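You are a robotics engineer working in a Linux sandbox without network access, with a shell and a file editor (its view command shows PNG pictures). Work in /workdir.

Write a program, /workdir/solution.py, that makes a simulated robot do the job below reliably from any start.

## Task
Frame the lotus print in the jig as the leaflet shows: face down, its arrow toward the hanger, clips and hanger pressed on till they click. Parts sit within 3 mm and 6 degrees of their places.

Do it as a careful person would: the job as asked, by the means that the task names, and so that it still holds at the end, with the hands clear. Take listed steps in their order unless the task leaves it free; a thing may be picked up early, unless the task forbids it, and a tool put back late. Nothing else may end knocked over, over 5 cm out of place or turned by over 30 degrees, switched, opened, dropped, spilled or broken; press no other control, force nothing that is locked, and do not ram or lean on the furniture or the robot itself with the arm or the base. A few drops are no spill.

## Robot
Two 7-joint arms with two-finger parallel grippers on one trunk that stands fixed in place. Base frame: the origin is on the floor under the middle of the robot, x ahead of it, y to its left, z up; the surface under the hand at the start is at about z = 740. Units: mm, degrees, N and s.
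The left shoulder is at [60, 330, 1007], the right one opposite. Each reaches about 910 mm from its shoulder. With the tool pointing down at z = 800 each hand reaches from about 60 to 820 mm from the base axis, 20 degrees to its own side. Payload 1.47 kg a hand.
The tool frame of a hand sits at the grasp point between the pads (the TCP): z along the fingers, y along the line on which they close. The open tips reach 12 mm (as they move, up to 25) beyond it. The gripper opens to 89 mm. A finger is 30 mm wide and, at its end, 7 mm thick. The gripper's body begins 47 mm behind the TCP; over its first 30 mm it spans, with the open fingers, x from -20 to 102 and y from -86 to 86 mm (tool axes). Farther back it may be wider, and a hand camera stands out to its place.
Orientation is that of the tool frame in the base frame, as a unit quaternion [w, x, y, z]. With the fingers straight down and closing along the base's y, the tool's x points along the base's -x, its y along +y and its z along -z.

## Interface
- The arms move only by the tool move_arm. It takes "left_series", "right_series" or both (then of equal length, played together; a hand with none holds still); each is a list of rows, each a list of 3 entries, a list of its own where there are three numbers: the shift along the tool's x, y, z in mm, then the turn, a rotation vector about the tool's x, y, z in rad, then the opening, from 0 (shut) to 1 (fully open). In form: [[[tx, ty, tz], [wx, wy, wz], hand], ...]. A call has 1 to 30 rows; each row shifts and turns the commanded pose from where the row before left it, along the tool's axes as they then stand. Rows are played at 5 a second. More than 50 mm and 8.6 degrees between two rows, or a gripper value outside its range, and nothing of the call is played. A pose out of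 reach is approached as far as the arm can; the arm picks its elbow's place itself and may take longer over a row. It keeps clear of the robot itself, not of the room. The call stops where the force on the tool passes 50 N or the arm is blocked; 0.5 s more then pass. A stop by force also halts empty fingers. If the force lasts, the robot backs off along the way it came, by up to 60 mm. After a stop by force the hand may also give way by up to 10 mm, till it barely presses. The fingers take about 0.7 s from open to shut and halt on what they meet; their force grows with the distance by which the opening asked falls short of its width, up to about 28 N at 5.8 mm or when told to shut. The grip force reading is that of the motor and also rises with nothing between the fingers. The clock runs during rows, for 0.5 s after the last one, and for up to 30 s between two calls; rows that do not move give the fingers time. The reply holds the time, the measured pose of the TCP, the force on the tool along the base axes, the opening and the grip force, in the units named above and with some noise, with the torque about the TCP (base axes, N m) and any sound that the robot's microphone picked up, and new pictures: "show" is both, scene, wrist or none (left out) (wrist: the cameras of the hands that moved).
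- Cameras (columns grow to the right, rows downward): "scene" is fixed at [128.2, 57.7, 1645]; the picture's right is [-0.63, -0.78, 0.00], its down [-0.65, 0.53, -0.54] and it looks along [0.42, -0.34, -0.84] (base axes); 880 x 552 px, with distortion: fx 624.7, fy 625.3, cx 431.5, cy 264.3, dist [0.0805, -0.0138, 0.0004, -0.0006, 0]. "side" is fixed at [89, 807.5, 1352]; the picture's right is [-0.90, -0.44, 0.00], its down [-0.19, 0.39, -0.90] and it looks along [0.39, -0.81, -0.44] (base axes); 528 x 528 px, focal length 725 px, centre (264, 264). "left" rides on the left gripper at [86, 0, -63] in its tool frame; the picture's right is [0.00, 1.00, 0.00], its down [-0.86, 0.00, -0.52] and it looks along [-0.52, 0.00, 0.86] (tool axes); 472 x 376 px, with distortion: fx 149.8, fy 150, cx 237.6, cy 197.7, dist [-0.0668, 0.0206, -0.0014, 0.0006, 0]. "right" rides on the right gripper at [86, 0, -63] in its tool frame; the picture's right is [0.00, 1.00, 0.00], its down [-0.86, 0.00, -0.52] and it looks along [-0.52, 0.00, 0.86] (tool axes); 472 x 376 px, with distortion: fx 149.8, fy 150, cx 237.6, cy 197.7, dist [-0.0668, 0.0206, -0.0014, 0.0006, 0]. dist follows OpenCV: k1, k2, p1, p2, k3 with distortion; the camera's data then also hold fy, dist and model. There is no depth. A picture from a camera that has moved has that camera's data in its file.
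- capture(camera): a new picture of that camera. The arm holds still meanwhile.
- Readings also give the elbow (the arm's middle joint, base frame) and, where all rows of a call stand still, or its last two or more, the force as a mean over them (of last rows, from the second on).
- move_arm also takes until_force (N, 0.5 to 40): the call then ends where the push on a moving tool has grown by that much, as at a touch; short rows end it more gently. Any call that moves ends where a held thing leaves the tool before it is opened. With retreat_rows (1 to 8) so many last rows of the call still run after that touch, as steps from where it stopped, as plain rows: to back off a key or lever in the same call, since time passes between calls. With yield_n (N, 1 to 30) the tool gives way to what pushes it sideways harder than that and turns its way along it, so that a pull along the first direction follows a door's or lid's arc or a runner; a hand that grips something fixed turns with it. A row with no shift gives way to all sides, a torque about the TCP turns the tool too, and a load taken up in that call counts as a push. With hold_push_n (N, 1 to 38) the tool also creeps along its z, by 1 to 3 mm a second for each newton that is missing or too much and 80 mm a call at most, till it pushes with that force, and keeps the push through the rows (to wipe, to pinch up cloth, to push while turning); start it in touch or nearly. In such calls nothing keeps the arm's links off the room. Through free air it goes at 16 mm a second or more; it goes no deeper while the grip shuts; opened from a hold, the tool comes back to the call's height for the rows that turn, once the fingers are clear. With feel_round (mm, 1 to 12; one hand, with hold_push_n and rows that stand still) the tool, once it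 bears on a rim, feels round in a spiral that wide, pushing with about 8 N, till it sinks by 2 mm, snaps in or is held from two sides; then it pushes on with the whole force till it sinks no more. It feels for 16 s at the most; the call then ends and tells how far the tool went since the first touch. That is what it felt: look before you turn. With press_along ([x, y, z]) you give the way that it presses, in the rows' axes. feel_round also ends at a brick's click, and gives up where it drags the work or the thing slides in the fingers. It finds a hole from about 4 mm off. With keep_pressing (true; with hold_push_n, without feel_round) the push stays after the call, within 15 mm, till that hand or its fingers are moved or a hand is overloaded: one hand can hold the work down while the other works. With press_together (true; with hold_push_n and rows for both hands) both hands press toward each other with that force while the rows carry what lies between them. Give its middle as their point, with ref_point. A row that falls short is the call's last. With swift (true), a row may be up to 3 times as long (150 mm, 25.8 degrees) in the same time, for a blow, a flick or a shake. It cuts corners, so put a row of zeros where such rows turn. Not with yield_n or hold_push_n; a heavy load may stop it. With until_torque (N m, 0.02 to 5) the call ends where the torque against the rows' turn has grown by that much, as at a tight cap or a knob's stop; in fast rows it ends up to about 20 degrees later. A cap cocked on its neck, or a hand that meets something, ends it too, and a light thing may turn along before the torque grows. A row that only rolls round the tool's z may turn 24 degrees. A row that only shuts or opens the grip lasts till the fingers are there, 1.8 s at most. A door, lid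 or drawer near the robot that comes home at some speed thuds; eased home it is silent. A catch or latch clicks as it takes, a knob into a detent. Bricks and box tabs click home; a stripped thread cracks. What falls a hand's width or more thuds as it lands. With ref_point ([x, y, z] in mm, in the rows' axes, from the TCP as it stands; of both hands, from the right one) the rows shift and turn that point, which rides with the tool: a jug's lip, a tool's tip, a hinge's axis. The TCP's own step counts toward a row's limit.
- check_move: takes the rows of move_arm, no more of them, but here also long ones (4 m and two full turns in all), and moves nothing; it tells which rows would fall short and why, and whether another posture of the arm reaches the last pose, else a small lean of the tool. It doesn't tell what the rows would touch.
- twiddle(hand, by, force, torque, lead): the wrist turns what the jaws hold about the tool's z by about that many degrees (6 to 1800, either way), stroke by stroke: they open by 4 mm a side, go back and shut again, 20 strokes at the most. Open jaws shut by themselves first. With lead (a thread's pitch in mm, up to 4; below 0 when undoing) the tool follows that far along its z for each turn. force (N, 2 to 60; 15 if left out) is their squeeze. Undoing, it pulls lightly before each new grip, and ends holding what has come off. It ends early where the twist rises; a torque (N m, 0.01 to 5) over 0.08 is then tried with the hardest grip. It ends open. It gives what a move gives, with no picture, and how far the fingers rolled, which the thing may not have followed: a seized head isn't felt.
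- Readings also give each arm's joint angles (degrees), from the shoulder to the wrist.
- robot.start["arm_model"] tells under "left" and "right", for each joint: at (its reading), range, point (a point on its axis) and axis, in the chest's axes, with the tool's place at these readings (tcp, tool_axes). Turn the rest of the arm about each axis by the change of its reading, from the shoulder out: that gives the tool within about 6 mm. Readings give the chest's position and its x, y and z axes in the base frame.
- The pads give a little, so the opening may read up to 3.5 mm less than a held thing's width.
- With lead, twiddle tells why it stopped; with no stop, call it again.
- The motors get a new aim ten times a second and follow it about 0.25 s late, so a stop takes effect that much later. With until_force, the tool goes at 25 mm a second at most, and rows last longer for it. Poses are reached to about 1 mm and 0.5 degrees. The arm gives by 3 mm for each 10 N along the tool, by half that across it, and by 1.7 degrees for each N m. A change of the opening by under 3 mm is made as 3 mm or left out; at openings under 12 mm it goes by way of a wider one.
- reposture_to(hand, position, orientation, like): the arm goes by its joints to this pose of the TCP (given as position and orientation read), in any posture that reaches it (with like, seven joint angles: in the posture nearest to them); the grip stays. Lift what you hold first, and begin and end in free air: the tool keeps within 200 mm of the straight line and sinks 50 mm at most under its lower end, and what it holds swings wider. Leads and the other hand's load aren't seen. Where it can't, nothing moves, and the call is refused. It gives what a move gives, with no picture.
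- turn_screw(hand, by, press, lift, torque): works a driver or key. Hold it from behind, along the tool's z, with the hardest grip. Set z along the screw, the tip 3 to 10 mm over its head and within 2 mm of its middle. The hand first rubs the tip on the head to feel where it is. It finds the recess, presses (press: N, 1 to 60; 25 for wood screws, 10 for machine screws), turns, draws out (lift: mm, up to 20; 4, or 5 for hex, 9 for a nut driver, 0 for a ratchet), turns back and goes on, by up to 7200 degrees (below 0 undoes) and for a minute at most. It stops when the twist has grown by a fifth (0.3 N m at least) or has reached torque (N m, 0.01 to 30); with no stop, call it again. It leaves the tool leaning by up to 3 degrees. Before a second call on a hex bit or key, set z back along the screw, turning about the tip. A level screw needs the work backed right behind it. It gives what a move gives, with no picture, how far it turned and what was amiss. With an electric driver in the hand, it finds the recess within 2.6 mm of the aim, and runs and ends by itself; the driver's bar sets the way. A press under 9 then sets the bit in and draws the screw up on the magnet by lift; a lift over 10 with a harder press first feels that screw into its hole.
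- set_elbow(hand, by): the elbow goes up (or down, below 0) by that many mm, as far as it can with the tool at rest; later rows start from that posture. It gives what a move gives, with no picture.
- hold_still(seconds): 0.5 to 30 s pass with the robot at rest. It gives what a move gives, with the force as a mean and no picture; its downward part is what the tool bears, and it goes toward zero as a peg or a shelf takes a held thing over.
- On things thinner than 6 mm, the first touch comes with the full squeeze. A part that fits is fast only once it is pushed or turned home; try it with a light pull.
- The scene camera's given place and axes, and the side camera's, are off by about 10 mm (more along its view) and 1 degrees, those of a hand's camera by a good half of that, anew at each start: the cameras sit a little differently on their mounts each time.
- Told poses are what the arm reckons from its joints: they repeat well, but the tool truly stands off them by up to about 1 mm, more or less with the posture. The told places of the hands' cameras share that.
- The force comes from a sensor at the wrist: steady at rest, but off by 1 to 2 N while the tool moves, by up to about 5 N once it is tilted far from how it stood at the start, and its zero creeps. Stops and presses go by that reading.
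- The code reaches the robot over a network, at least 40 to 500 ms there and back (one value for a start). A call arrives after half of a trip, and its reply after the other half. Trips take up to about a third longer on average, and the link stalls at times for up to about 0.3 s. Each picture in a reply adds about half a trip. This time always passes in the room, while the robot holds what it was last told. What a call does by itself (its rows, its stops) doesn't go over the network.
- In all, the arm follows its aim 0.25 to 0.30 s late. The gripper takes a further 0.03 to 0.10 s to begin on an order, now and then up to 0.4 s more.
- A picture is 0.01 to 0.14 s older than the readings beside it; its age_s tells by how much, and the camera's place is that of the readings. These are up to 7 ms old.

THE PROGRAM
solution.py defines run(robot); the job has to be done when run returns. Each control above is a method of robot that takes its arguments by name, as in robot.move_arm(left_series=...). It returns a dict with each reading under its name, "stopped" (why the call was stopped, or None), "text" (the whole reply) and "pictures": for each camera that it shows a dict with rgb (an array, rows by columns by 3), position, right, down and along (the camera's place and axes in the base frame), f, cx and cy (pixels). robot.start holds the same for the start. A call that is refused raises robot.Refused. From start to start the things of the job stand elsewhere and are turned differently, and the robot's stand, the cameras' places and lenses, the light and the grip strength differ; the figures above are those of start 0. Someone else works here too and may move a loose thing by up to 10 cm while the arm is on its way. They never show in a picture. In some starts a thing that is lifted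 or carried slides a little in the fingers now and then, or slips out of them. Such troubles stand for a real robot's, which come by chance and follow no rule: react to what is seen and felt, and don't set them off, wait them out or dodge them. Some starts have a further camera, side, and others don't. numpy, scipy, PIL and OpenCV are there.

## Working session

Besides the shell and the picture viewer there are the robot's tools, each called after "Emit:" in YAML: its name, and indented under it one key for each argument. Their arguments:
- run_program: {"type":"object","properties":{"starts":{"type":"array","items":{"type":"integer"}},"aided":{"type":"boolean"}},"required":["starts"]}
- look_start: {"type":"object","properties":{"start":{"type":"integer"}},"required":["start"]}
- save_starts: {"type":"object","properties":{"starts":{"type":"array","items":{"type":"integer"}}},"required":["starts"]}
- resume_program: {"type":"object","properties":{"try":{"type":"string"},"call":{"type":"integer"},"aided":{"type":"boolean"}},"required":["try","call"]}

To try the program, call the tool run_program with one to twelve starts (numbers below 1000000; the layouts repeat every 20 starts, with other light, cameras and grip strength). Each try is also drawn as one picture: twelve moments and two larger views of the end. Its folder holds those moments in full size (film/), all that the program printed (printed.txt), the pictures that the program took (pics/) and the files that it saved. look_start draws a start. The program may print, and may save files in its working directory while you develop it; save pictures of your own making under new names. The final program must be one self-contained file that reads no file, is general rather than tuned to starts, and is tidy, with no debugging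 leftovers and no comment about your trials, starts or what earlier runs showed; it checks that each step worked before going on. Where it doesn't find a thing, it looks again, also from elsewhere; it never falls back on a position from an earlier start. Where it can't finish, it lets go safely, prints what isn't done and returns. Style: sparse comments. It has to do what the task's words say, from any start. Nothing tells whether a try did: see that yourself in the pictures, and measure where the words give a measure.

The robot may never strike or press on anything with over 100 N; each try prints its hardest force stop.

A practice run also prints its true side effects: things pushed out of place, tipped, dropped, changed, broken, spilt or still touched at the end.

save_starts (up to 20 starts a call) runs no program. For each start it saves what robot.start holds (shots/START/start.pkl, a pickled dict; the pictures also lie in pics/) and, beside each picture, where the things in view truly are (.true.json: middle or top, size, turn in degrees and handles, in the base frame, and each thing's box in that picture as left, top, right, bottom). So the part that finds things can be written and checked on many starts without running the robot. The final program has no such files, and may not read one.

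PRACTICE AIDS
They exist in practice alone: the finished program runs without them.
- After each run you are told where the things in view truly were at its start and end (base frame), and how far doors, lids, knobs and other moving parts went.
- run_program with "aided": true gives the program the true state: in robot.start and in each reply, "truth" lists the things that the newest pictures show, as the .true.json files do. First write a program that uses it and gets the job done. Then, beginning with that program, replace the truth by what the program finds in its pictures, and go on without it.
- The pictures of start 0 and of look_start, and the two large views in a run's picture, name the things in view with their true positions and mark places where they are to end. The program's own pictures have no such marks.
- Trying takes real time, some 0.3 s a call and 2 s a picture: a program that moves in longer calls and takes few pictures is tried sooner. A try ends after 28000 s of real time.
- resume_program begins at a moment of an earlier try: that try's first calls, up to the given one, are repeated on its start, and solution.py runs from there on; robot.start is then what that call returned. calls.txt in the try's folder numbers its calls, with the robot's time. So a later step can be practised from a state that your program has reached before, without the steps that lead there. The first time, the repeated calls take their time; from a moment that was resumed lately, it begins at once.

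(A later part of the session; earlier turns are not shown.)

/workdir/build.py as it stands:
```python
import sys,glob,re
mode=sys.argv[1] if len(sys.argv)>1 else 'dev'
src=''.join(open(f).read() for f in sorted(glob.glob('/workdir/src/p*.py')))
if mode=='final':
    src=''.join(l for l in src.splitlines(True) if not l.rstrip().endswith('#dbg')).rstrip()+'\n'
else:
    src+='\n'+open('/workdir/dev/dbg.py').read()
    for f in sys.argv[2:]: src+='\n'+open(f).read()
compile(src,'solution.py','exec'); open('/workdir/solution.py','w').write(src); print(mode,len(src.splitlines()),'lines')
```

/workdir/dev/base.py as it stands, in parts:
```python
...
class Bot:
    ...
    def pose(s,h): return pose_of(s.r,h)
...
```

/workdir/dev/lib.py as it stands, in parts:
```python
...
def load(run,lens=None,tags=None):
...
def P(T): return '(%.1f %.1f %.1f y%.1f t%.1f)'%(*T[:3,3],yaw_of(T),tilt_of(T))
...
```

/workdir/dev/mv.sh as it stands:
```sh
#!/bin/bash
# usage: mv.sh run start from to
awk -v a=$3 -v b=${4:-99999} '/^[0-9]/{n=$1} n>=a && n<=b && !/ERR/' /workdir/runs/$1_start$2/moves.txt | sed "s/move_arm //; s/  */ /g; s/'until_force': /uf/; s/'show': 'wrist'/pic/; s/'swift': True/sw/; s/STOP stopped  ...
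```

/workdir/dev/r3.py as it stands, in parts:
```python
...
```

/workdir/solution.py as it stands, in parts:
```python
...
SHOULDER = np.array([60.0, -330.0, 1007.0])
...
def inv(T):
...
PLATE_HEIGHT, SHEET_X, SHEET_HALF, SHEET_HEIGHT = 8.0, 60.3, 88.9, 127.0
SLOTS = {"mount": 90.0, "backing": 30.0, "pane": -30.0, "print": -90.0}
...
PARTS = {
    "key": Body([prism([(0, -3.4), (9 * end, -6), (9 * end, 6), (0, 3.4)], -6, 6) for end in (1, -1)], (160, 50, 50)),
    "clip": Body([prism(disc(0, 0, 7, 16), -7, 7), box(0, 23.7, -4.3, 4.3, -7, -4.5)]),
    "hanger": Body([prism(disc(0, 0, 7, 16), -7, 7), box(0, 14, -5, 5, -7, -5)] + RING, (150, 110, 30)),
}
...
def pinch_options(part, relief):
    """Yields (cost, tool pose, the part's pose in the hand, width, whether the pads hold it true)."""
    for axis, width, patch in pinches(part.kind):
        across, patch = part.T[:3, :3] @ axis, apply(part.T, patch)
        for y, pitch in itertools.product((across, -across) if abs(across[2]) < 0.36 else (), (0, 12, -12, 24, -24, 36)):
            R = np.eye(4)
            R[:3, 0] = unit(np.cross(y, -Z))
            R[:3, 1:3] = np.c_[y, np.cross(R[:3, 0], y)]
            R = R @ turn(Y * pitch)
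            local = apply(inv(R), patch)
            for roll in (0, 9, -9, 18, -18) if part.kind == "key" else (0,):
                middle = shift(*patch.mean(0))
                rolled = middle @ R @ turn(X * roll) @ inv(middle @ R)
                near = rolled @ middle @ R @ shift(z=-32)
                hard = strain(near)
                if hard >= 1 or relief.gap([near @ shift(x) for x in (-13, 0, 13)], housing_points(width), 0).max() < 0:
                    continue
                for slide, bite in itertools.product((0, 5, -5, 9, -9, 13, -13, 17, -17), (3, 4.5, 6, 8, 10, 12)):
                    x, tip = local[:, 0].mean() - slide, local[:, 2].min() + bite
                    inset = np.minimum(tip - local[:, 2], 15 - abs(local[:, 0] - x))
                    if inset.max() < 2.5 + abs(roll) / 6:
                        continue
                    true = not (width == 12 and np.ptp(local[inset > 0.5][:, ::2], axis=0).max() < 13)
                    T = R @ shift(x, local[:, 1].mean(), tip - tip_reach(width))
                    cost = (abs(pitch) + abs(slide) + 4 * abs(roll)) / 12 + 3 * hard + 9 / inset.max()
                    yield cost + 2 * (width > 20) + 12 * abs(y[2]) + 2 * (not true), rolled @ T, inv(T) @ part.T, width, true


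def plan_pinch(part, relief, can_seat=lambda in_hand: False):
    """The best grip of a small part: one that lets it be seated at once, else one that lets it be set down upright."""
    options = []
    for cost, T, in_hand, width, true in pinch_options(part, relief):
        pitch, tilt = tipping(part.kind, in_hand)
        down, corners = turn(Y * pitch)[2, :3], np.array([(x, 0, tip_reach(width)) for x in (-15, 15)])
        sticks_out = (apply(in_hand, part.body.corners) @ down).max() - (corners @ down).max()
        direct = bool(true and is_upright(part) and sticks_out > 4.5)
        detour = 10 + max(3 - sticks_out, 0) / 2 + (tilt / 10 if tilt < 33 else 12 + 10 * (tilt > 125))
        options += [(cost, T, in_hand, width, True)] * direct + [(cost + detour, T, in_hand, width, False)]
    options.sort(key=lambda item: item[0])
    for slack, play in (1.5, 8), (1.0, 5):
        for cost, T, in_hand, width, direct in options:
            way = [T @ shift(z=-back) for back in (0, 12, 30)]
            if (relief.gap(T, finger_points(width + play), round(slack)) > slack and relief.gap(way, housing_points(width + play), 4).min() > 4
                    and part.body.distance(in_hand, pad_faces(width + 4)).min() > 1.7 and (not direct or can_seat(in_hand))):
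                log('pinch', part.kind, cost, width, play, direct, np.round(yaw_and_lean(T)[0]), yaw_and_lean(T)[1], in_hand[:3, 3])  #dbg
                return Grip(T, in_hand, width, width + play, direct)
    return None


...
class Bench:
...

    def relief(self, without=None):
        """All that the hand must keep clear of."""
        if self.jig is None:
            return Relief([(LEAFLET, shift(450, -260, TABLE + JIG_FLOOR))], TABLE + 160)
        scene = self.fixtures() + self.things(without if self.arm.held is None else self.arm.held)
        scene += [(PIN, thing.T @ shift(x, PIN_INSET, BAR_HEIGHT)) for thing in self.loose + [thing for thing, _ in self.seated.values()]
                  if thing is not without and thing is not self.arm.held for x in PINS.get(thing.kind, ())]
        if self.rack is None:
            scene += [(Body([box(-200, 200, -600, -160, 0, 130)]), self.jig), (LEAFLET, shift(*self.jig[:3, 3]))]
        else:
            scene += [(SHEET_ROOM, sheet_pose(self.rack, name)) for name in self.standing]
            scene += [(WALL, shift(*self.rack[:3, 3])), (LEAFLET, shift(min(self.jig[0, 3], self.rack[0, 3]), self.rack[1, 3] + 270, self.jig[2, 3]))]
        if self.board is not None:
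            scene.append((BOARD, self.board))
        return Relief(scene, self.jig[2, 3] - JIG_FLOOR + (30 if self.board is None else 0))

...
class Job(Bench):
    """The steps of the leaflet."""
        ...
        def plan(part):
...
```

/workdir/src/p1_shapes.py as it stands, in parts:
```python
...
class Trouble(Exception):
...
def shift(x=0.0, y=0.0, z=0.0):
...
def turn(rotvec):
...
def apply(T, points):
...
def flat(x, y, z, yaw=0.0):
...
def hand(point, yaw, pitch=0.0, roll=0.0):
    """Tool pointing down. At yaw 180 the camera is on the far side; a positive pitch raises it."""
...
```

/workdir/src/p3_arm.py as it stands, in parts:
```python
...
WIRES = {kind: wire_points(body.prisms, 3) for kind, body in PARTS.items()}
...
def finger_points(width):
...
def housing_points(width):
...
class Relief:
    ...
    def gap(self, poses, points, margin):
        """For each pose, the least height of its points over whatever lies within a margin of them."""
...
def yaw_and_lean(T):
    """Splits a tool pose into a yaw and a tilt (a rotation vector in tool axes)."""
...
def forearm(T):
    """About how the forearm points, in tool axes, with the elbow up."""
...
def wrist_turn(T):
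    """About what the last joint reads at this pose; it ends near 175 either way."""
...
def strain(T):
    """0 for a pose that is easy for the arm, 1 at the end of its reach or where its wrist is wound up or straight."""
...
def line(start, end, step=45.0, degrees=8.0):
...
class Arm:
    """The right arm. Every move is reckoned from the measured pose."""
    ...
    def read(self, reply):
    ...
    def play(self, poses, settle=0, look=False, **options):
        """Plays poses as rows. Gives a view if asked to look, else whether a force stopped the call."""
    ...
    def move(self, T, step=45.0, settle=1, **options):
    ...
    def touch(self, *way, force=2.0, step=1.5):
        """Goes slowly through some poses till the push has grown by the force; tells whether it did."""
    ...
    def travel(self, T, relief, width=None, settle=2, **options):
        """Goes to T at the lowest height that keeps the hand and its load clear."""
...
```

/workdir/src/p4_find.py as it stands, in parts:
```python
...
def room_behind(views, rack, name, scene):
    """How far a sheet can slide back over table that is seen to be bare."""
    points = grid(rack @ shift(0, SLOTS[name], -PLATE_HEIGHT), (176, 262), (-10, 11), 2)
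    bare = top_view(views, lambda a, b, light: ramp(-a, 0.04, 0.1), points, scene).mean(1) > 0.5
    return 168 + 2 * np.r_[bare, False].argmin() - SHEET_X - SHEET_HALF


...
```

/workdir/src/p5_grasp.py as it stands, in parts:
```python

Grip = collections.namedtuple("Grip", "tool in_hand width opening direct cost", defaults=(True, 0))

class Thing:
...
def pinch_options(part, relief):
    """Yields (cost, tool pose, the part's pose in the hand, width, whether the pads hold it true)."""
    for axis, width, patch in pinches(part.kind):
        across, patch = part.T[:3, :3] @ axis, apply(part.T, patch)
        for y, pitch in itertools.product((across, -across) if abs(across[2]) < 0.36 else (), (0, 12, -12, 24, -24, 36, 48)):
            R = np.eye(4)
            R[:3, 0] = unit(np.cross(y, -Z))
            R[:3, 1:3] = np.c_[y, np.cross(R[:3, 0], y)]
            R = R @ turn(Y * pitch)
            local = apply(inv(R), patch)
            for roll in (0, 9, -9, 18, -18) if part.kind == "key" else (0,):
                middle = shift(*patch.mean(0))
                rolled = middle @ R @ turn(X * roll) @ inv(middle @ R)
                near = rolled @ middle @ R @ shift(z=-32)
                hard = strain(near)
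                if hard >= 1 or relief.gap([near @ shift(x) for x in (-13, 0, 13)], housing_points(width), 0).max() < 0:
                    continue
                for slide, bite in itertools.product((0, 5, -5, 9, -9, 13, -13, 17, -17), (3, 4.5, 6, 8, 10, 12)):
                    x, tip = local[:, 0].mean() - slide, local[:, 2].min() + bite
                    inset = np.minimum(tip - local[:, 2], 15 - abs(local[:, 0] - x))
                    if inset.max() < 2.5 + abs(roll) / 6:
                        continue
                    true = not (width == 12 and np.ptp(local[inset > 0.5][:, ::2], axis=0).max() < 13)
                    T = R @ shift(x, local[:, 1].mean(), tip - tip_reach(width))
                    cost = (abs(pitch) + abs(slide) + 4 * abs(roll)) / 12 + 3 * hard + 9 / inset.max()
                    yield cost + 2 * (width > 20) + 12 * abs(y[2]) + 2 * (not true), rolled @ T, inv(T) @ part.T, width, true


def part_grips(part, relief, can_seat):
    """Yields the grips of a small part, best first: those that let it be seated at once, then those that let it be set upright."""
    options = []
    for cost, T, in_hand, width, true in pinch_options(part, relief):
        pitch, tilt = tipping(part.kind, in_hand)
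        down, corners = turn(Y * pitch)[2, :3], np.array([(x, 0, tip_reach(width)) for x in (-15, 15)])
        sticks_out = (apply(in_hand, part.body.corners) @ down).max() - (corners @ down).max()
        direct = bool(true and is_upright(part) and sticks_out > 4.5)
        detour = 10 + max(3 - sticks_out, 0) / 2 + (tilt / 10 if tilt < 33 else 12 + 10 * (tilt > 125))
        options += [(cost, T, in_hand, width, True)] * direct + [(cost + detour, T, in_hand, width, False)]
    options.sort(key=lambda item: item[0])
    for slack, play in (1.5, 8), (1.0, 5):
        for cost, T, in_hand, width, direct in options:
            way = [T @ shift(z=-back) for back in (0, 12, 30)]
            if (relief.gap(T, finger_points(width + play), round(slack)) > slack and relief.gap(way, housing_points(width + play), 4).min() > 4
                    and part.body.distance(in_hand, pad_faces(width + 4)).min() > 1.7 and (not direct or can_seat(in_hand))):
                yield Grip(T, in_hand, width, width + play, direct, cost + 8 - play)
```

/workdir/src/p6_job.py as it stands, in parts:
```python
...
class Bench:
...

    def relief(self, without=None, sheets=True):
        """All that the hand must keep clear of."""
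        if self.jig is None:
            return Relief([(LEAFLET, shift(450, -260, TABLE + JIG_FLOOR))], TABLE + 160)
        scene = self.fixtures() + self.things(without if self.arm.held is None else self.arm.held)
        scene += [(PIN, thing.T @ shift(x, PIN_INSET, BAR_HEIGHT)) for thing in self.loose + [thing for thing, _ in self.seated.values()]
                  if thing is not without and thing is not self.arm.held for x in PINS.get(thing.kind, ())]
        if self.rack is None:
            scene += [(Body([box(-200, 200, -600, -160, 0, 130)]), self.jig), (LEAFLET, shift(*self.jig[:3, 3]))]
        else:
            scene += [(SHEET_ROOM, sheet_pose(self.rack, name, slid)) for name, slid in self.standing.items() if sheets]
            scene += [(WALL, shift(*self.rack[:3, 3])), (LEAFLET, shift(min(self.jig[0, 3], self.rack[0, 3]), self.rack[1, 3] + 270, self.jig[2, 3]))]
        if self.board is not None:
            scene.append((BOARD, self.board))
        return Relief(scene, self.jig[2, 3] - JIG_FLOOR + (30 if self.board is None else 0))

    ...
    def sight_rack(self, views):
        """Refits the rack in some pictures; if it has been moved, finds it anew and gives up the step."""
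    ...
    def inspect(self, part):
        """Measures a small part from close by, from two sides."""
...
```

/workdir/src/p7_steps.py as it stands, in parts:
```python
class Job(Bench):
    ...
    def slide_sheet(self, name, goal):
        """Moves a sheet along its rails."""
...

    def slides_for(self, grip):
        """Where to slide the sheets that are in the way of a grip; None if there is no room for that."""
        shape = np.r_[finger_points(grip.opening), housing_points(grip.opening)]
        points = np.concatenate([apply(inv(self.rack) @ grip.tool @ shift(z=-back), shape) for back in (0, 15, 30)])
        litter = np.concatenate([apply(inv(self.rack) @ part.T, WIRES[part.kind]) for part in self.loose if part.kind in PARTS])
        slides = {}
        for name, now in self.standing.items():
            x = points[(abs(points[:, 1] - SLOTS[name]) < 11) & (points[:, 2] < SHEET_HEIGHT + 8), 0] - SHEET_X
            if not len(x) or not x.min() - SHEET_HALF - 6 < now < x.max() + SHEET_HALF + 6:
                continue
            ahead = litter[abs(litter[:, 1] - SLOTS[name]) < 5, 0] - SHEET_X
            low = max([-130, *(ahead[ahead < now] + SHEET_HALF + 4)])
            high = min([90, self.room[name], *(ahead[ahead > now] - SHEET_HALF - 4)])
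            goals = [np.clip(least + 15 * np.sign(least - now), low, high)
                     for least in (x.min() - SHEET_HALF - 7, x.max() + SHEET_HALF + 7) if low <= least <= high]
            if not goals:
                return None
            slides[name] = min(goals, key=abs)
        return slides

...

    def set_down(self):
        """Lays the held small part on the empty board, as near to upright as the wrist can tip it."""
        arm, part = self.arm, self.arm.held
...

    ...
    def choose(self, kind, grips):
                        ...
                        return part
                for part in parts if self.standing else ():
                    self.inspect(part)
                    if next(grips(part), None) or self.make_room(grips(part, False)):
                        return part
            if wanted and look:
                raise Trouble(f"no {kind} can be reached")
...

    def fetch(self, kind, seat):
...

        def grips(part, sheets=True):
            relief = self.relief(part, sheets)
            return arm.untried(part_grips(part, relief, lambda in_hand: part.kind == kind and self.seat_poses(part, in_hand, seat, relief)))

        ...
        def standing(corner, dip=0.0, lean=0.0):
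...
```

View /workdir/v/a.png

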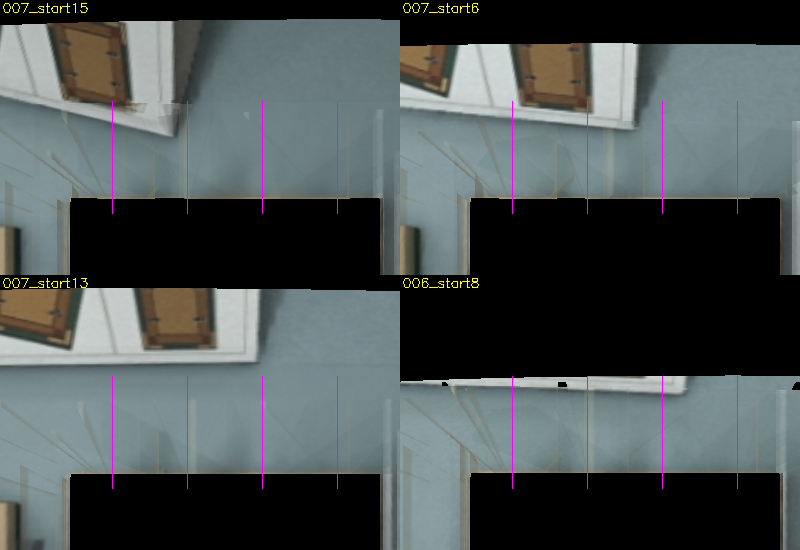

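```bash
cd /workdir && cat > dev/ed.py <<'E'
def sub(f,a,b,n=1):
    f='/workdir/'+f; s=open(f).read(); assert s.count(a)>=1,(f,a); open(f,'w').write(s.replace(a,b) if n==0 else s.replace(a,b,n))
def cut(f,a,b,new):
    f='/workdir/'+f; s=open(f).read(); i=s.index(a); j=s.index(b,i) if b else len(s); open(f,'w').write(s[:i]+new+s[j:])
P1,P2,P3,P4,P5,P6,P7=['src/p%s.py'%n for n in ('1_shapes','2_vision','3_arm','4_find','5_grasp','6_job','7_steps')]
E
python3 - <<'E'
exec(open('/workdir/dev/ed.py').read())
sub(P4,'return 168 + 2','return 173 + 2')
sub(P5,'(0, 12, -12, 24, -24, 36, 48)','(0, 12, -12, 24, -24, 36)')
sub(P5,'"tool in_hand width opening direct cost", defaults=(True, 0))','"tool in_hand width opening direct", defaults=(True,))')
sub(P5,', direct, cost + 8 - play)',', direct)')
sub(P6,'def relief(self, without=None, sheets=True):','def relief(self, without=None):')
sub(P6,' in self.standing.items() if sheets]',' in self.standing.items()]')
cut(P7,'    def slides_for','    def set_down','''    def slides_for(self, T):
        """How far to slide back the sheets that are in the way of the shut hand at T; None if there is no room for that."""
        points = apply(inv(self.rack) @ T, np.r_[finger_points(0), housing_points(0)])
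        points = np.r_[points, points + 20 * Z]
        litter = np.concatenate([apply(inv(self.rack) @ part.T, WIRES[part.kind]) for part in self.loose if part.kind in PARTS])
        slides = {}
        for name, now in self.standing.items():
            near = (abs(points[:, 1] - SLOTS[name]) < 5.5 + 0.05 * points[:, 2]) & (points[:, 2] < SHEET_HEIGHT + 5)
            least = points[near, 0].max(initial=-np.inf) + 4 - SHEET_X + SHEET_HALF
            behind = litter[(abs(litter[:, 1] - SLOTS[name]) < 5) & (litter[:, 0] > SHEET_X), 0]
            most = min(90, self.room[name], behind.min(initial=np.inf) - SHEET_X - SHEET_HALF - 3)
            if least > max(now, most):
                return None
            if least > now:
                slides[name] = min(least + 20, most)
        return slides

    def rake_plans(self, part):
        """Yields (cost, tool pose, slides) that have the slanted shut fingers behind a part in a lane, or else on it."""
        x, y, _ = apply(inv(self.rack), part.middle)
        lane, ground, shape = 60 * round(y / 60), self.ground(), np.r_[finger_points(0), housing_points(0)]
        for yaw, lean, behind, aside in itertools.product((90, 180, 270), (30, 37, 44, 51, 58), (True, False), (0, 3, -3, 10, -10)):
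            R = turn(Y * -lean) @ hand((0, 0, 0), yaw)
            tips = apply(R, finger_points(0))
            spot = (x + 15 + 12 * np.tan(np.radians(lean)), lane + aside, 3.5) if behind else (x + 2, lane + aside, 11)
            T = self.rack @ shift(*spot - tips[tips[:, 2] < tips[:, 2].min() + 0.1].mean(0)) @ R
            way = [shift(*self.rack[:3, 0] * along) @ T for along in np.linspace(0, RAKE_END - spot[0], 12)]
            hard = max(strain(way[0]), strain(way[-1]))
            slides = self.slides_for(T) if hard < 1 and ground.gap(way, shape, 2).min() > 2 else None
            if slides is not None:
                yield 3 * hard + lean / 30 + (yaw == 180) + 8 * (not behind) + abs(y - spot[1]) / 6 + 1.5 * len(slides), T, slides

    def rake(self, part):
        """Draws a part out from between the sheets with the fingertips; tells whether there was a way to try that."""
        arm, plans = self.arm, list(self.rake_plans(part))
        if not plans:
            return False
        cost, T, slides = min(plans, key=lambda plan: plan[0])
        log('rake', apply(inv(self.rack), part.middle), cost, np.round(yaw_and_lean(T)[0]), yaw_and_lean(T)[1], slides)  #dbg
        T = inv(self.rack) @ T
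        for name, goal in slides.items():
            self.slide_sheet(name, goal)
        tips = apply(T, finger_points(0))
        x, _, z = tips[tips[:, 2].argmin()]

        def at(along, up):
            return self.rack @ shift(along, 0, up) @ T

        self.sight_rack([arm.travel(at(RAKE_END - x, 24), self.relief(), 0, look=True)])
        if arm.touch(at(0, 20), force=3, step=5):
            arm.move(at(RAKE_END - x, 24), 10)
            raise Trouble("the hand does not go in between the sheets")
        touched = arm.touch(at(0, 0 if z < 5 else -6), force=2, step=2)
        up = (inv(self.rack) @ arm.pose - T)[2, 3]
        if touched and z + up > 7:
            pull = min(x - RAKE_END, 45)
            arm.play(line(arm.pose, at(-pull, up), 3), hold_push_n=3, press_along=(-arm.pose[2, :3]).tolist())
            moved = pull
        else:
            arm.touch(at(-3, up + 2 * touched), at(RAKE_END - x, up + 2 * touched), force=4, step=5)
            moved = apply(inv(self.rack), part.middle)[0] - (inv(self.rack) @ arm.pose - T)[0, 3] - x + 20
        along = (inv(self.rack) @ arm.pose - T)[0, 3]
        log('raked', touched, z + up, along, moved, arm.force)  #dbg
        arm.play(line(arm.pose, at(along + 2, 22), 8) + line(at(along + 2, 22), at(RAKE_END - x, 24), 20), 1)
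        part.T = shift(*self.rack[:3, 0] * -max(moved, 0)) @ part.T
        return True

''')
cut(P7,'                for part in parts if self.standing else ():','            if wanted and look','''                for part in parts if self.standing else ():
                    self.inspect(part)
                    if next(grips(part), None) or self.rake(part):
                        return part
''')
sub(P7,'''        def grips(part, sheets=True):
            relief = self.relief(part, sheets)''','''        def grips(part):
            relief = self.relief(part)''')
sub(P6,'BOARD = ','RAKE_END = -62.0\nBOARD = ')
E
cat > dev/t31.py <<'E'
exec(open('lib.py').read())
cal=pickle.load(open('cal2.pkl','rb')); racks=pickle.load(open('rack.pkl','rb')); parts=pickle.load(open('parts.pkl','rb')); lay=pickle.load(open('layouts.pkl','rb'))
log=lambda *a:0
for n,(rack,jig,items) in lay.items():
    j=Job.__new__(Job); j.arm=Arm.__new__(Arm); j.arm.held=None; j.arm.failed=[]
    j.jig,j.rack,j.board,j.standing,j.seated=flat(*jig[1][:2],752,jig[2]+90),rack,None,dict.fromkeys(SLOTS,0.),{}
    j.loose=[Thing('key',PARTS['key'],flat(*i[1],i[2])) for i in items if 'key' in i[0]]
    j.room=dict(zip(SLOTS,{1:(50,50,105,105),8:(78,76,72,105),9:(60,60,105,105),17:(60,60,105,105),15:(72,100,105,105),6:(74,68,105,105)}.get(n,(105,)*4)))
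    for k in j.loose:
        p=apply(inv(rack),k.middle)
        if p[0]>-75 and abs(p[1])<135 and next(part_grips(k,j.relief(k),lambda ih:True),None) is None:
            pl=sorted(j.rake_plans(k),key=lambda p:p[0])
            print(n,p.round(),len(pl),pl and (round(pl[0][0],1),round(yaw_and_lean(pl[0][1])[0]),round(np.linalg.norm(yaw_and_lean(pl[0][1])[1])),{a:round(b) for a,b in pl[0][2].items()}))
E
cd dev; python3 t31.py
```

```text
0 [-48.  62.   6.] 67 (np.float64(5.1), 90, 37, {'mount': 31})
0 [-42.   2.   6.] 80 (np.float64(4.4), 90, 51, {})
0 [33. 56.  6.] 7 (np.float64(6.9), -90, 37, {'mount': 90, 'backing': 90})
1 [-74.   1.   6.] 130 (np.float64(2.2), 90, 30, {})
1 [ 19. -52.   6.] 15 (np.float64(5.6), 90, 37, {'pane': 90, 'print': 90})
2 [-70. -45.   6.] 130 (np.float64(2.1), 90, 37, {})
3 [-73.   6.   6.] 54 (np.float64(4.2), 88, 30, {})
3 [40. 59.  6.] 0 []
5 [-36. -60.   6.] 81 (np.float64(3.3), 90, 58, {})
5 [ 14. 121.   6.] 12 (np.float64(5.7), -90, 37, {'mount': 90})
6 [-4.  8.  6.] 8 (np.float64(9.0), 90, 37, {'backing': 68, 'pane': 72, 'print': 51})
7 [ 6. 62.  6.] 0 []
7 [52. 62.  6.] 0 []
8 [-75.  28.   6.] 130 (np.float64(4.2), 90, 37, {})
8 [-25.   4.   6.] 57 (np.float64(5.3), 90, 51, {'backing': 36, 'pane': 36})
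9 [-55. -31.   6.] 127 (np.float64(5.9), 87, 30, {'pane': 32})
9 [-39.  67.   6.] 12 (np.float64(7.8), -93, 30, {'mount': 46, 'backing': 46})
11 [-63. -57.   6.] 125 (np.float64(2.2), 90, 37, {})
11 [-60.  -9.   6.] 76 (np.float64(4.1), 90, 37, {})
12 [-49.  60.   6.] 25 (np.float64(6.9), 89, 30, {'mount': 35, 'backing': 35})
12 [11.  6.  6.] 11 (np.float64(8.8), 89, 30, {'backing': 90, 'pane': 90, 'print': 72})
13 [64. 68.  6.] 0 []
14 [-31. -60.   6.] 79 (np.float64(4.5), 90, 37, {'pane': 45, 'print': 45})
15 [63. 64.  6.] 0 []
16 [-6. 67.  6.] 12 (np.float64(6.7), -90, 37, {'mount': 70, 'backing': 70})
17 [-62.  36.   6.] 60 (np.float64(6.2), 88, 37, {})
17 [-28. 118.   6.] 32 (np.float64(4.7), -92, 37, {'mount': 48})
17 [-12. -53.   6.] 21 (np.float64(6.0), 88, 44, {'pane': 56, 'print': 56})
18 [-67.  59.   6.] 0 []
18 [75. 67.  6.] 0 []
19 [-13.   6.   6.] 26 (np.float64(7.8), -178, 30, {'backing': 90, 'pane': 90})
```

```bash
cd /workdir/dev && cat > t34.py <<'E'
exec(open('lib.py').read())
lay=pickle.load(open('layouts.pkl','rb'))
for n,x,y in (7,6,62),(18,-67,59),(15,63,64):
    rack,jig,items=lay[n]; print(n,P(rack))
    j=Job.__new__(Job); j.arm=Arm.__new__(Arm); j.arm.held=None
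    j.jig,j.rack,j.board,j.standing,j.seated=flat(*jig[1][:2],752,jig[2]+90),rack,None,dict.fromkeys(SLOTS,0.),{}
    j.loose=[Thing('key',PARTS['key'],rack@shift(x,y,6))]; j.room=dict.fromkeys(SLOTS,105)
    ground, shape = j.ground(), np.r_[finger_points(0), housing_points(0)]
    for yaw,lean in itertools.product((90,180,270),(30,44,58)):
        R = turn(Y * -lean) @ hand((0, 0, 0), yaw); tips = apply(R, finger_points(0))
        spot=(x + 15 + 12 * np.tan(np.radians(lean)), 60, 3.5)
        T = j.rack @ shift(*spot - tips[tips[:, 2] < tips[:, 2].min() + 0.1].mean(0)) @ R
        way = [shift(*j.rack[:3, 0] * along) @ T for along in np.linspace(0, RAKE_END - spot[0], 12)]
        pts=apply(inv(rack)@T,shape); pts=np.r_[pts,pts+20*Z]
        lim=[(lambda q:q[q[:,0].argmax()] - (spot[0],60,0) if len(q) else None)(pts[(abs(pts[:,1]-s)<5.5+0.05*pts[:,2])&(pts[:,2]<132)]) for s in (90,30)]
        f=lambda T:(round(wrist_turn(T)),round(np.hypot(*(apply(T,-330*Z)-SHOULDER)[:2])),round(np.degrees(np.arccos(forearm(T)[2]))))
        print(yaw,lean,'strain %.1f %.1f'%(strain(way[0]),strain(way[-1])),f(way[0]),f(way[-1]),'gap %.1f'%ground.gap(way,shape,2).min(),[l.round() for l in lim])
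E
python3 t34.py; python3 -c "
import pickle; s=pickle.load(open('../shots/0/start.pkl','rb')); 
for j in s['arm_model']['right']['joints'] if 'joints' in s['arm_model']['right'] else [s['arm_model']['right']]: print(j)"; cat kin.py
```

```text
7 (507.7 -467.0 748.0 y0.0 t0.0)
90 30 strain 1.1 1.0 (-58, 314, 10) (-56, 228, 12) gap 3.5 [array([10., 21., 92.]), array([ 10., -21.,  92.])]
90 44 strain 0.8 1.7 (-83, 251, 32) (-81, 164, 34) gap 0.7 [array([-11.,  21.,  92.]), array([-11., -21.,  92.])]
90 58 strain 1.2 2.1 (-85, 206, 49) (-82, 118, 51) gap -8.7 [array([-32.,  21.,  86.]), array([-32., -21.,  86.])]
180 30 strain 1.2 1.0 (-145, 321, 9) (-144, 235, 12) gap 3.5 [array([ 45.,  18., 131.]), array([ 45., -18., 131.])]
180 44 strain 1.3 1.6 (-172, 257, 31) (-170, 169, 33) gap 3.5 [array([ 31.,  18., 131.]), array([ 31., -18., 131.])]
180 58 strain 1.4 2.1 (-175, 210, 49) (-172, 121, 51) gap 1.6 [array([-15.,  18., 132.]), array([-15., -18., 132.])]
270 30 strain 1.1 1.0 (122, 314, 10) (124, 228, 12) gap 3.5 [array([10., 21., 92.]), array([ 10., -21.,  92.])]
270 44 strain 0.8 1.7 (97, 251, 32) (99, 164, 34) gap 0.7 [array([-11.,  21.,  92.]), array([-11., -21.,  92.])]
270 58 strain 1.2 2.1 (95, 206, 49) (98, 118, 51) gap -8.7 [array([-32.,  21.,  86.]), array([-32., -21.,  86.])]
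18 (457.7 -517.0 748.0 y0.0 t0.0)
90 30 strain 1.1 1.2 (-47, 222, 17) (-47, 208, 18) gap 3.5 [array([10., 21., 92.]), array([ 10., -21.,  92.])]
90 44 strain 1.6 1.7 (-76, 172, 37) (-75, 158, 38) gap 3.5 [array([-11.,  21.,  92.]), array([-11., -21.,  92.])]
90 58 strain 1.9 2.0 (-79, 144, 54) (-78, 133, 56) gap 3.5 [array([-32.,  21.,  86.]), array([-32., -21.,  86.])]
180 30 strain 1.0 1.2 (-135, 228, 17) (-135, 214, 18) gap 3.5 [array([ 45.,  18., 131.]), array([ 45., -18., 131.])]
180 44 strain 1.5 1.7 (-165, 176, 36) (-164, 162, 37) gap 3.5 [array([ 31.,  18., 131.]), array([ 31., -18., 131.])]
180 58 strain 1.8 2.0 (-169, 146, 53) (-168, 134, 55) gap 3.5 [array([-15.,  18., 132.]), array([-15., -18., 132.])]
270 30 strain 1.1 1.2 (133, 222, 17) (133, 208, 18) gap 3.5 [array([10., 21., 92.]), array([ 10., -21.,  92.])]
270 44 strain 1.6 1.7 (104, 172, 37) (105, 158, 38) gap 3.5 [array([-11.,  21.,  92.]), array([-11., -21.,  92.])]
270 58 strain 1.9 2.0 (101, 144, 54) (102, 133, 56) gap 3.5 [array([-32.,  21.,  86.]), array([-32., -21.,  86.])]
15 (507.7 -467.0 748.0 y0.0 t0.0)
90 30 strain 1.2 1.0 (-58, 370, 9) (-56, 228, 12) gap 3.5 [array([10., 21., 92.]), array([ 10., -21.,  92.])]
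90 44 strain 0.2 1.7 (-83, 306, 31) (-81, 164, 34) gap 0.7 [array([-11.,  21.,  92.]), array([-11., -21.,  92.])]
90 58 strain 0.7 2.1 (-86, 260, 49) (-82, 118, 51) gap -14.3 [array([-32.,  21.,  86.]), array([-32., -21.,  86.])]
180 30 strain 1.3 1.0 (-145, 377, 8) (-144, 235, 12) gap 3.5 [array([ 45.,  18., 131.]), array([ 45., -18., 131.])]
180 44 strain 1.3 1.6 (-173, 312, 30) (-170, 169, 33) gap 3.5 [array([ 31.,  18., 131.]), array([ 31., -18., 131.])]
180 58 strain 1.4 2.1 (-176, 264, 48) (-172, 121, 51) gap 1.6 [array([-15.,  18., 132.]), array([-15., -18., 132.])]
270 30 strain 1.2 1.0 (122, 370, 9) (124, 228, 12) gap 3.5 [array([10., 21., 92.]), array([ 10., -21.,  92.])]
270 44 strain 0.2 1.7 (97, 306, 31) (99, 164, 34) gap 0.7 [array([-11.,  21.,  92.]), array([-11., -21.,  92.])]
270 58 strain 0.7 2.1 (94, 260, 49) (98, 118, 51) gap -14.3 [array([-32.,  21.,  86.]), array([-32., -21.,  86.])]
{'at': [-70.25, -18.27, 40.95, 111.74, 11.98, 82.36, 147.6], 'range': [[-175.0, 175.0], [-116.0, 118.0], [-175.0, 175.0], [-3.0, 181.0], [-175.0, 175.0], [-95.0, 178.0], [-175.0, 175.0]], 'point': [[60.0, -330.0, 0.0], [60.0, -330.0, 0.0], [29.0, -243.6, 278.2], [74.1, -267.4, 290.7], [377.9, -440.9, 320.7], [377.9, -440.9, 320.7], [442.2, -481.6, 223.7]], 'axis': [[0.0, 0.0, 1.0], [0.9412, 0.3379, 0.0], [-0.1059, 0.295, 0.9496], [0.5006, 0.841, -0.2054], [0.8373, -0.5306, -0.1319], [0.5353, 0.8447, 0.0004], [0.0012, -0.0003, -1.0]], 'slides': [False, False, False, False, False, False, False], 'tcp': [442.4, -481.7, 73.9], 'tool_axes': [[-1.0, -0.0007, -0.0012], [-0.0007, 1.0, -0.0003], [0.0012, -0.0003, -1.0]]}
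exec(open('/workdir/dev/lib.py').read())
from scipy.optimize import least_squares
M=pickle.load(open('/workdir/shots/0/start.pkl','rb'))['arm_model']['right']
def fk(q):
    T=np.eye(4)
    for p,a,d in zip(M['point'],M['axis'],np.array(q)-M['at']): T=T@shift(*p)@turn(unit(a)*d)@shift(*-np.array(p))
    E=shift(*M['tcp']); E[:3,:3]=np.array(M['tool_axes']).T
    return shift(z=1007)@T@E
if __name__=='__main__':
    print(P(fk([-107,-43,112,118,50,56,-142])))
    # planar posture: J1=0,J3=0,J5=0
    rows=[]
    for j2 in range(-60,90,3):
      for j4 in range(0,181,3):
        for j6 in range(-30,120,4):
            T=fk([0,j2,0,j4,0,j6,180]); lean=np.degrees(np.arctan2(T[0,2],-T[2,2]))
            if 770<T[2,3]<1100 and 230<T[0,3]-60<750 and abs(lean)<60: rows.append((T[0,3]-60,T[2,3],lean,j6,j2,j4,np.linalg.norm(apply(T,-330*Z)-SHOULDER),*(apply(T,-330*Z)-SHOULDER)[[0,2]]))
    R=np.array(rows); np.save('planar.npy',R)
    for z in (785,900):
      for r in (260,300,350,400,500,600,700):
        print(z,r,[ (l,int(R[k,3])) for l in (-30,-15,0,15,30) for k in [np.argmin(abs(R[:,0]-r)/8+abs(R[:,1]-z)/12+abs(R[:,2]-l))]])
    S=R[(R[:,3]<45)&(R[:,3]>-10)]
    for cols in ([0,1,2],[2,7,8]):
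        A=np.c_[S[:,cols],np.ones(len(S))]; c=np.linalg.lstsq(A,S[:,3],rcond=None)[0]; print(c.round(4).tolist(),np.std(A@c-S[:,3]))
```

```bash
cd /workdir && for s in 0 3 5 6 7; do echo == $s; grep -h "raked\|Trouble:\|Lost:" runs/009_start$s/log.txt runs/010_start$s/log.txt 2>/dev/null | cut -c1-140 | head -8; done; grep -n "raked" runs/010_start7/log.txt | head -2; n=$(grep -m1 raked runs/010_start7/log.txt | sed 's/\[c\([0-9]*\).*/\1/'); W=200 dev/mv.sh 010 7 $((n-9)) $((n+3))
```

```text
== 0
[c37 p22] raked -47.82 59.77 -30.82 -85 3.0 False [ 0.4  0.3 -1. ]
[c44 p23] raked 33.35 54.25 50.35 -60 3.0 False [ 0.3  0.  -1.3]
[c69 p34] raked -67.8 52.0 -50.8 -60 3.0 False [ 0.5  0.2 -0.9]
[c94 p45] raked -69.24 52.0 -52.24 -60 3.0 False [ 0.5  0.1 -1. ]
[c39 p22] raked -47.76 59.89 -30.76 -108 3.0 False [ 0.2  0.  -0.9]
[c46 p23] raked 33.47 55.08 50.47 -80 3.0 False [ 0.3  0.1 -1.1]
<run_path>.Lost: the long bar slipped out of the fingers
<run_path>.Trouble: a bar is not to be found
== 3
[c37 p22] raked 40.15 57.81 57.15 -85 3.0 False [-0.2  0.  -0.1]
[c62 p33] raked -42.75 68.0 -25.75 -60 3.0 False [-0.4 -0.1  0. ]
<run_path>.Trouble: the long bar is not where it was
== 5
[c37 p22] raked -35.63 -62.2 -18.63 -85 3.0 False [ 0.2  0.2 -0.6]
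<run_path>.Trouble: the long bar is not where it was
== 6
<run_path>.Lost: the plain short bar slipped out of the fingers
<run_path>.Trouble: the fingers missed the plain short bar
<run_path>.Trouble: the fingers missed the plain short bar
<run_path>.Trouble: the fingers missed the plain short bar
<run_path>.Trouble: the fingers missed the plain short bar
== 7
<run_path>.Trouble: the arm did not get where it should
[c39 p22] raked 6.87 60.05 23.87 -108 3.0 False [ 0.5  0.  -0.9]
[c47 p23] raked 52.44 59.38 69.44 -80 3.0 False [ 0.5  0.  -1. ]
<run_path>.Trouble: something is in the way of the key
<run_path>.Trouble: something is in the way of the key
<run_path>.Trouble: something is in the way of the key
<run_path>.Trouble: something is in the way of the key
<run_path>.Trouble: something is in the way of the key
28:[c39 p22] raked 6.87 60.05 23.87 -108 3.0 False [ 0.5  0.  -0.9]
30:[c47 p23] raked 52.44 59.38 69.44 -80 3.0 False [ 0.5  0.  -1. ]
30 15 {pic sw} t 77.9 [480.5 -109.6 813.6] w 39.1 0.0 F [0.2 0.1 0.1] M [0.02 0.03 -0.02] J [-70 -81 101 110 34 67 88] E [ 10 -39 1042] 3.3s
31 11 {uf4} t 80.9 [478.8 -108.4 785.0] w 39.1 0.0 F [0.3 0.1 0.2] M [0.02 0.03 -0.02] J [-71 -83 104 110 35 65 90] E [ 12 -37 1030] 2.0s
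32 2 {} t 82.2 [478.8 -108.3 785.2] w 28.1 28.3 F [0.4 0.2 0.3] M [0.01 0.02 0.0] J [-71 -83 104 110 35 65 90] E [ 11 -37 1030] 1.9s
33 30 {'swift': False} t 89.0 [448.8 -269.5 966.0] w 28.1 28.4 F [0.0 -0.1 -0.5] M [0.01 0.02 0.0] J [-51 -25 54 131 22 66 -35] E [ 32 -227 1285] 7.7s
34 17 {pic 'swift': False} t 93.1 [427.7 -379.6 982.4] w 28.1 27.9 F [0.1 -0.2 -0.6] M [0.05 0.0 0.0] J [-52 -31 59 137 -15 63 -80] E [ 16 -201 1272] 6.0s
35 3 {} t 94.5 [462.0 -375.8 981.4] w 28.1 27.8 F [-0.1 -0.2 -0.7] M [0.03 -0.02 0.01] J [-60 -24 67 131 -20 64 -76] E [ 51 -219 1283] 1.7s
36 22 {uf2} t 99.5 [545.7 -374.7 980.8] w 28.1 28.0 F [-0.1 0.0 -0.7] M [0.01 -0.02 0.02] J [-100 -23 103 114 -20 65 -78] E [ 132 -216 1273] 6.2s
37 2 {} t 100.7 [545.4 -376.4 975.9] w 28.1 28.2 F [0.2 0.0 -0.5] M [0.03 0.01 0.0] J [-100 -23 104 114 -20 64 -78] E [ 133 -213 1271] 2.1s
38 11 {uf2} t 103.5 [545.7 -376.4 956.5] w 28.1 27.7 F [0.3 -0.1 -0.6] M [0.03 0.03 -0.02] J [-102 -25 105 116 -19 61 -77] E [ 138 -208 1267] 3.2s
39 30 {uf3} t 110.2 [412.9 -375.8 954.6] w 28.1 27.7 F [0.5 0.0 -0.9] M [0.0 0.05 -0.04] J [-48 -31 58 142 -17 60 -76] E [ 8 -207 1273] 14.8s
40 3 {} t 111.4 [415.2 -375.5 980.8] w 28.1 28.1 F [0.2 -0.1 -1.0] M [0.0 0.01 -0.01] J [-47 -33 56 140 -16 63 -80] E [ 1 -203 1270] 2.3s
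41 set_elbow 0 {'hand': 'right' 'by': 250} t 112.8 [415.3 -375.6 980.5] w 28.1 27.9 F [0.2 -0.1 -0.8] M [0.0 0.02 -0.01] J [-26 -22 38 139 -29 69 -68] E [ 11 -270 1294] 1.7s
42 3 {pic 'swift': False} t 114.1 [426.7 -376.5 983.2] w 28.1 27.9 F [0.2 -0.1 -0.9] M [0.0 0.02 -0.01] J [-27 -19 38 136 -30 69 -68] E [ 23 -275 1297] 2.5s
```

```bash
cd /workdir && python3 build.py dev dev/r3.py && python3 -m pyflakes solution.py 2>/dev/null | head
```

```text
dev 1811 lines
```

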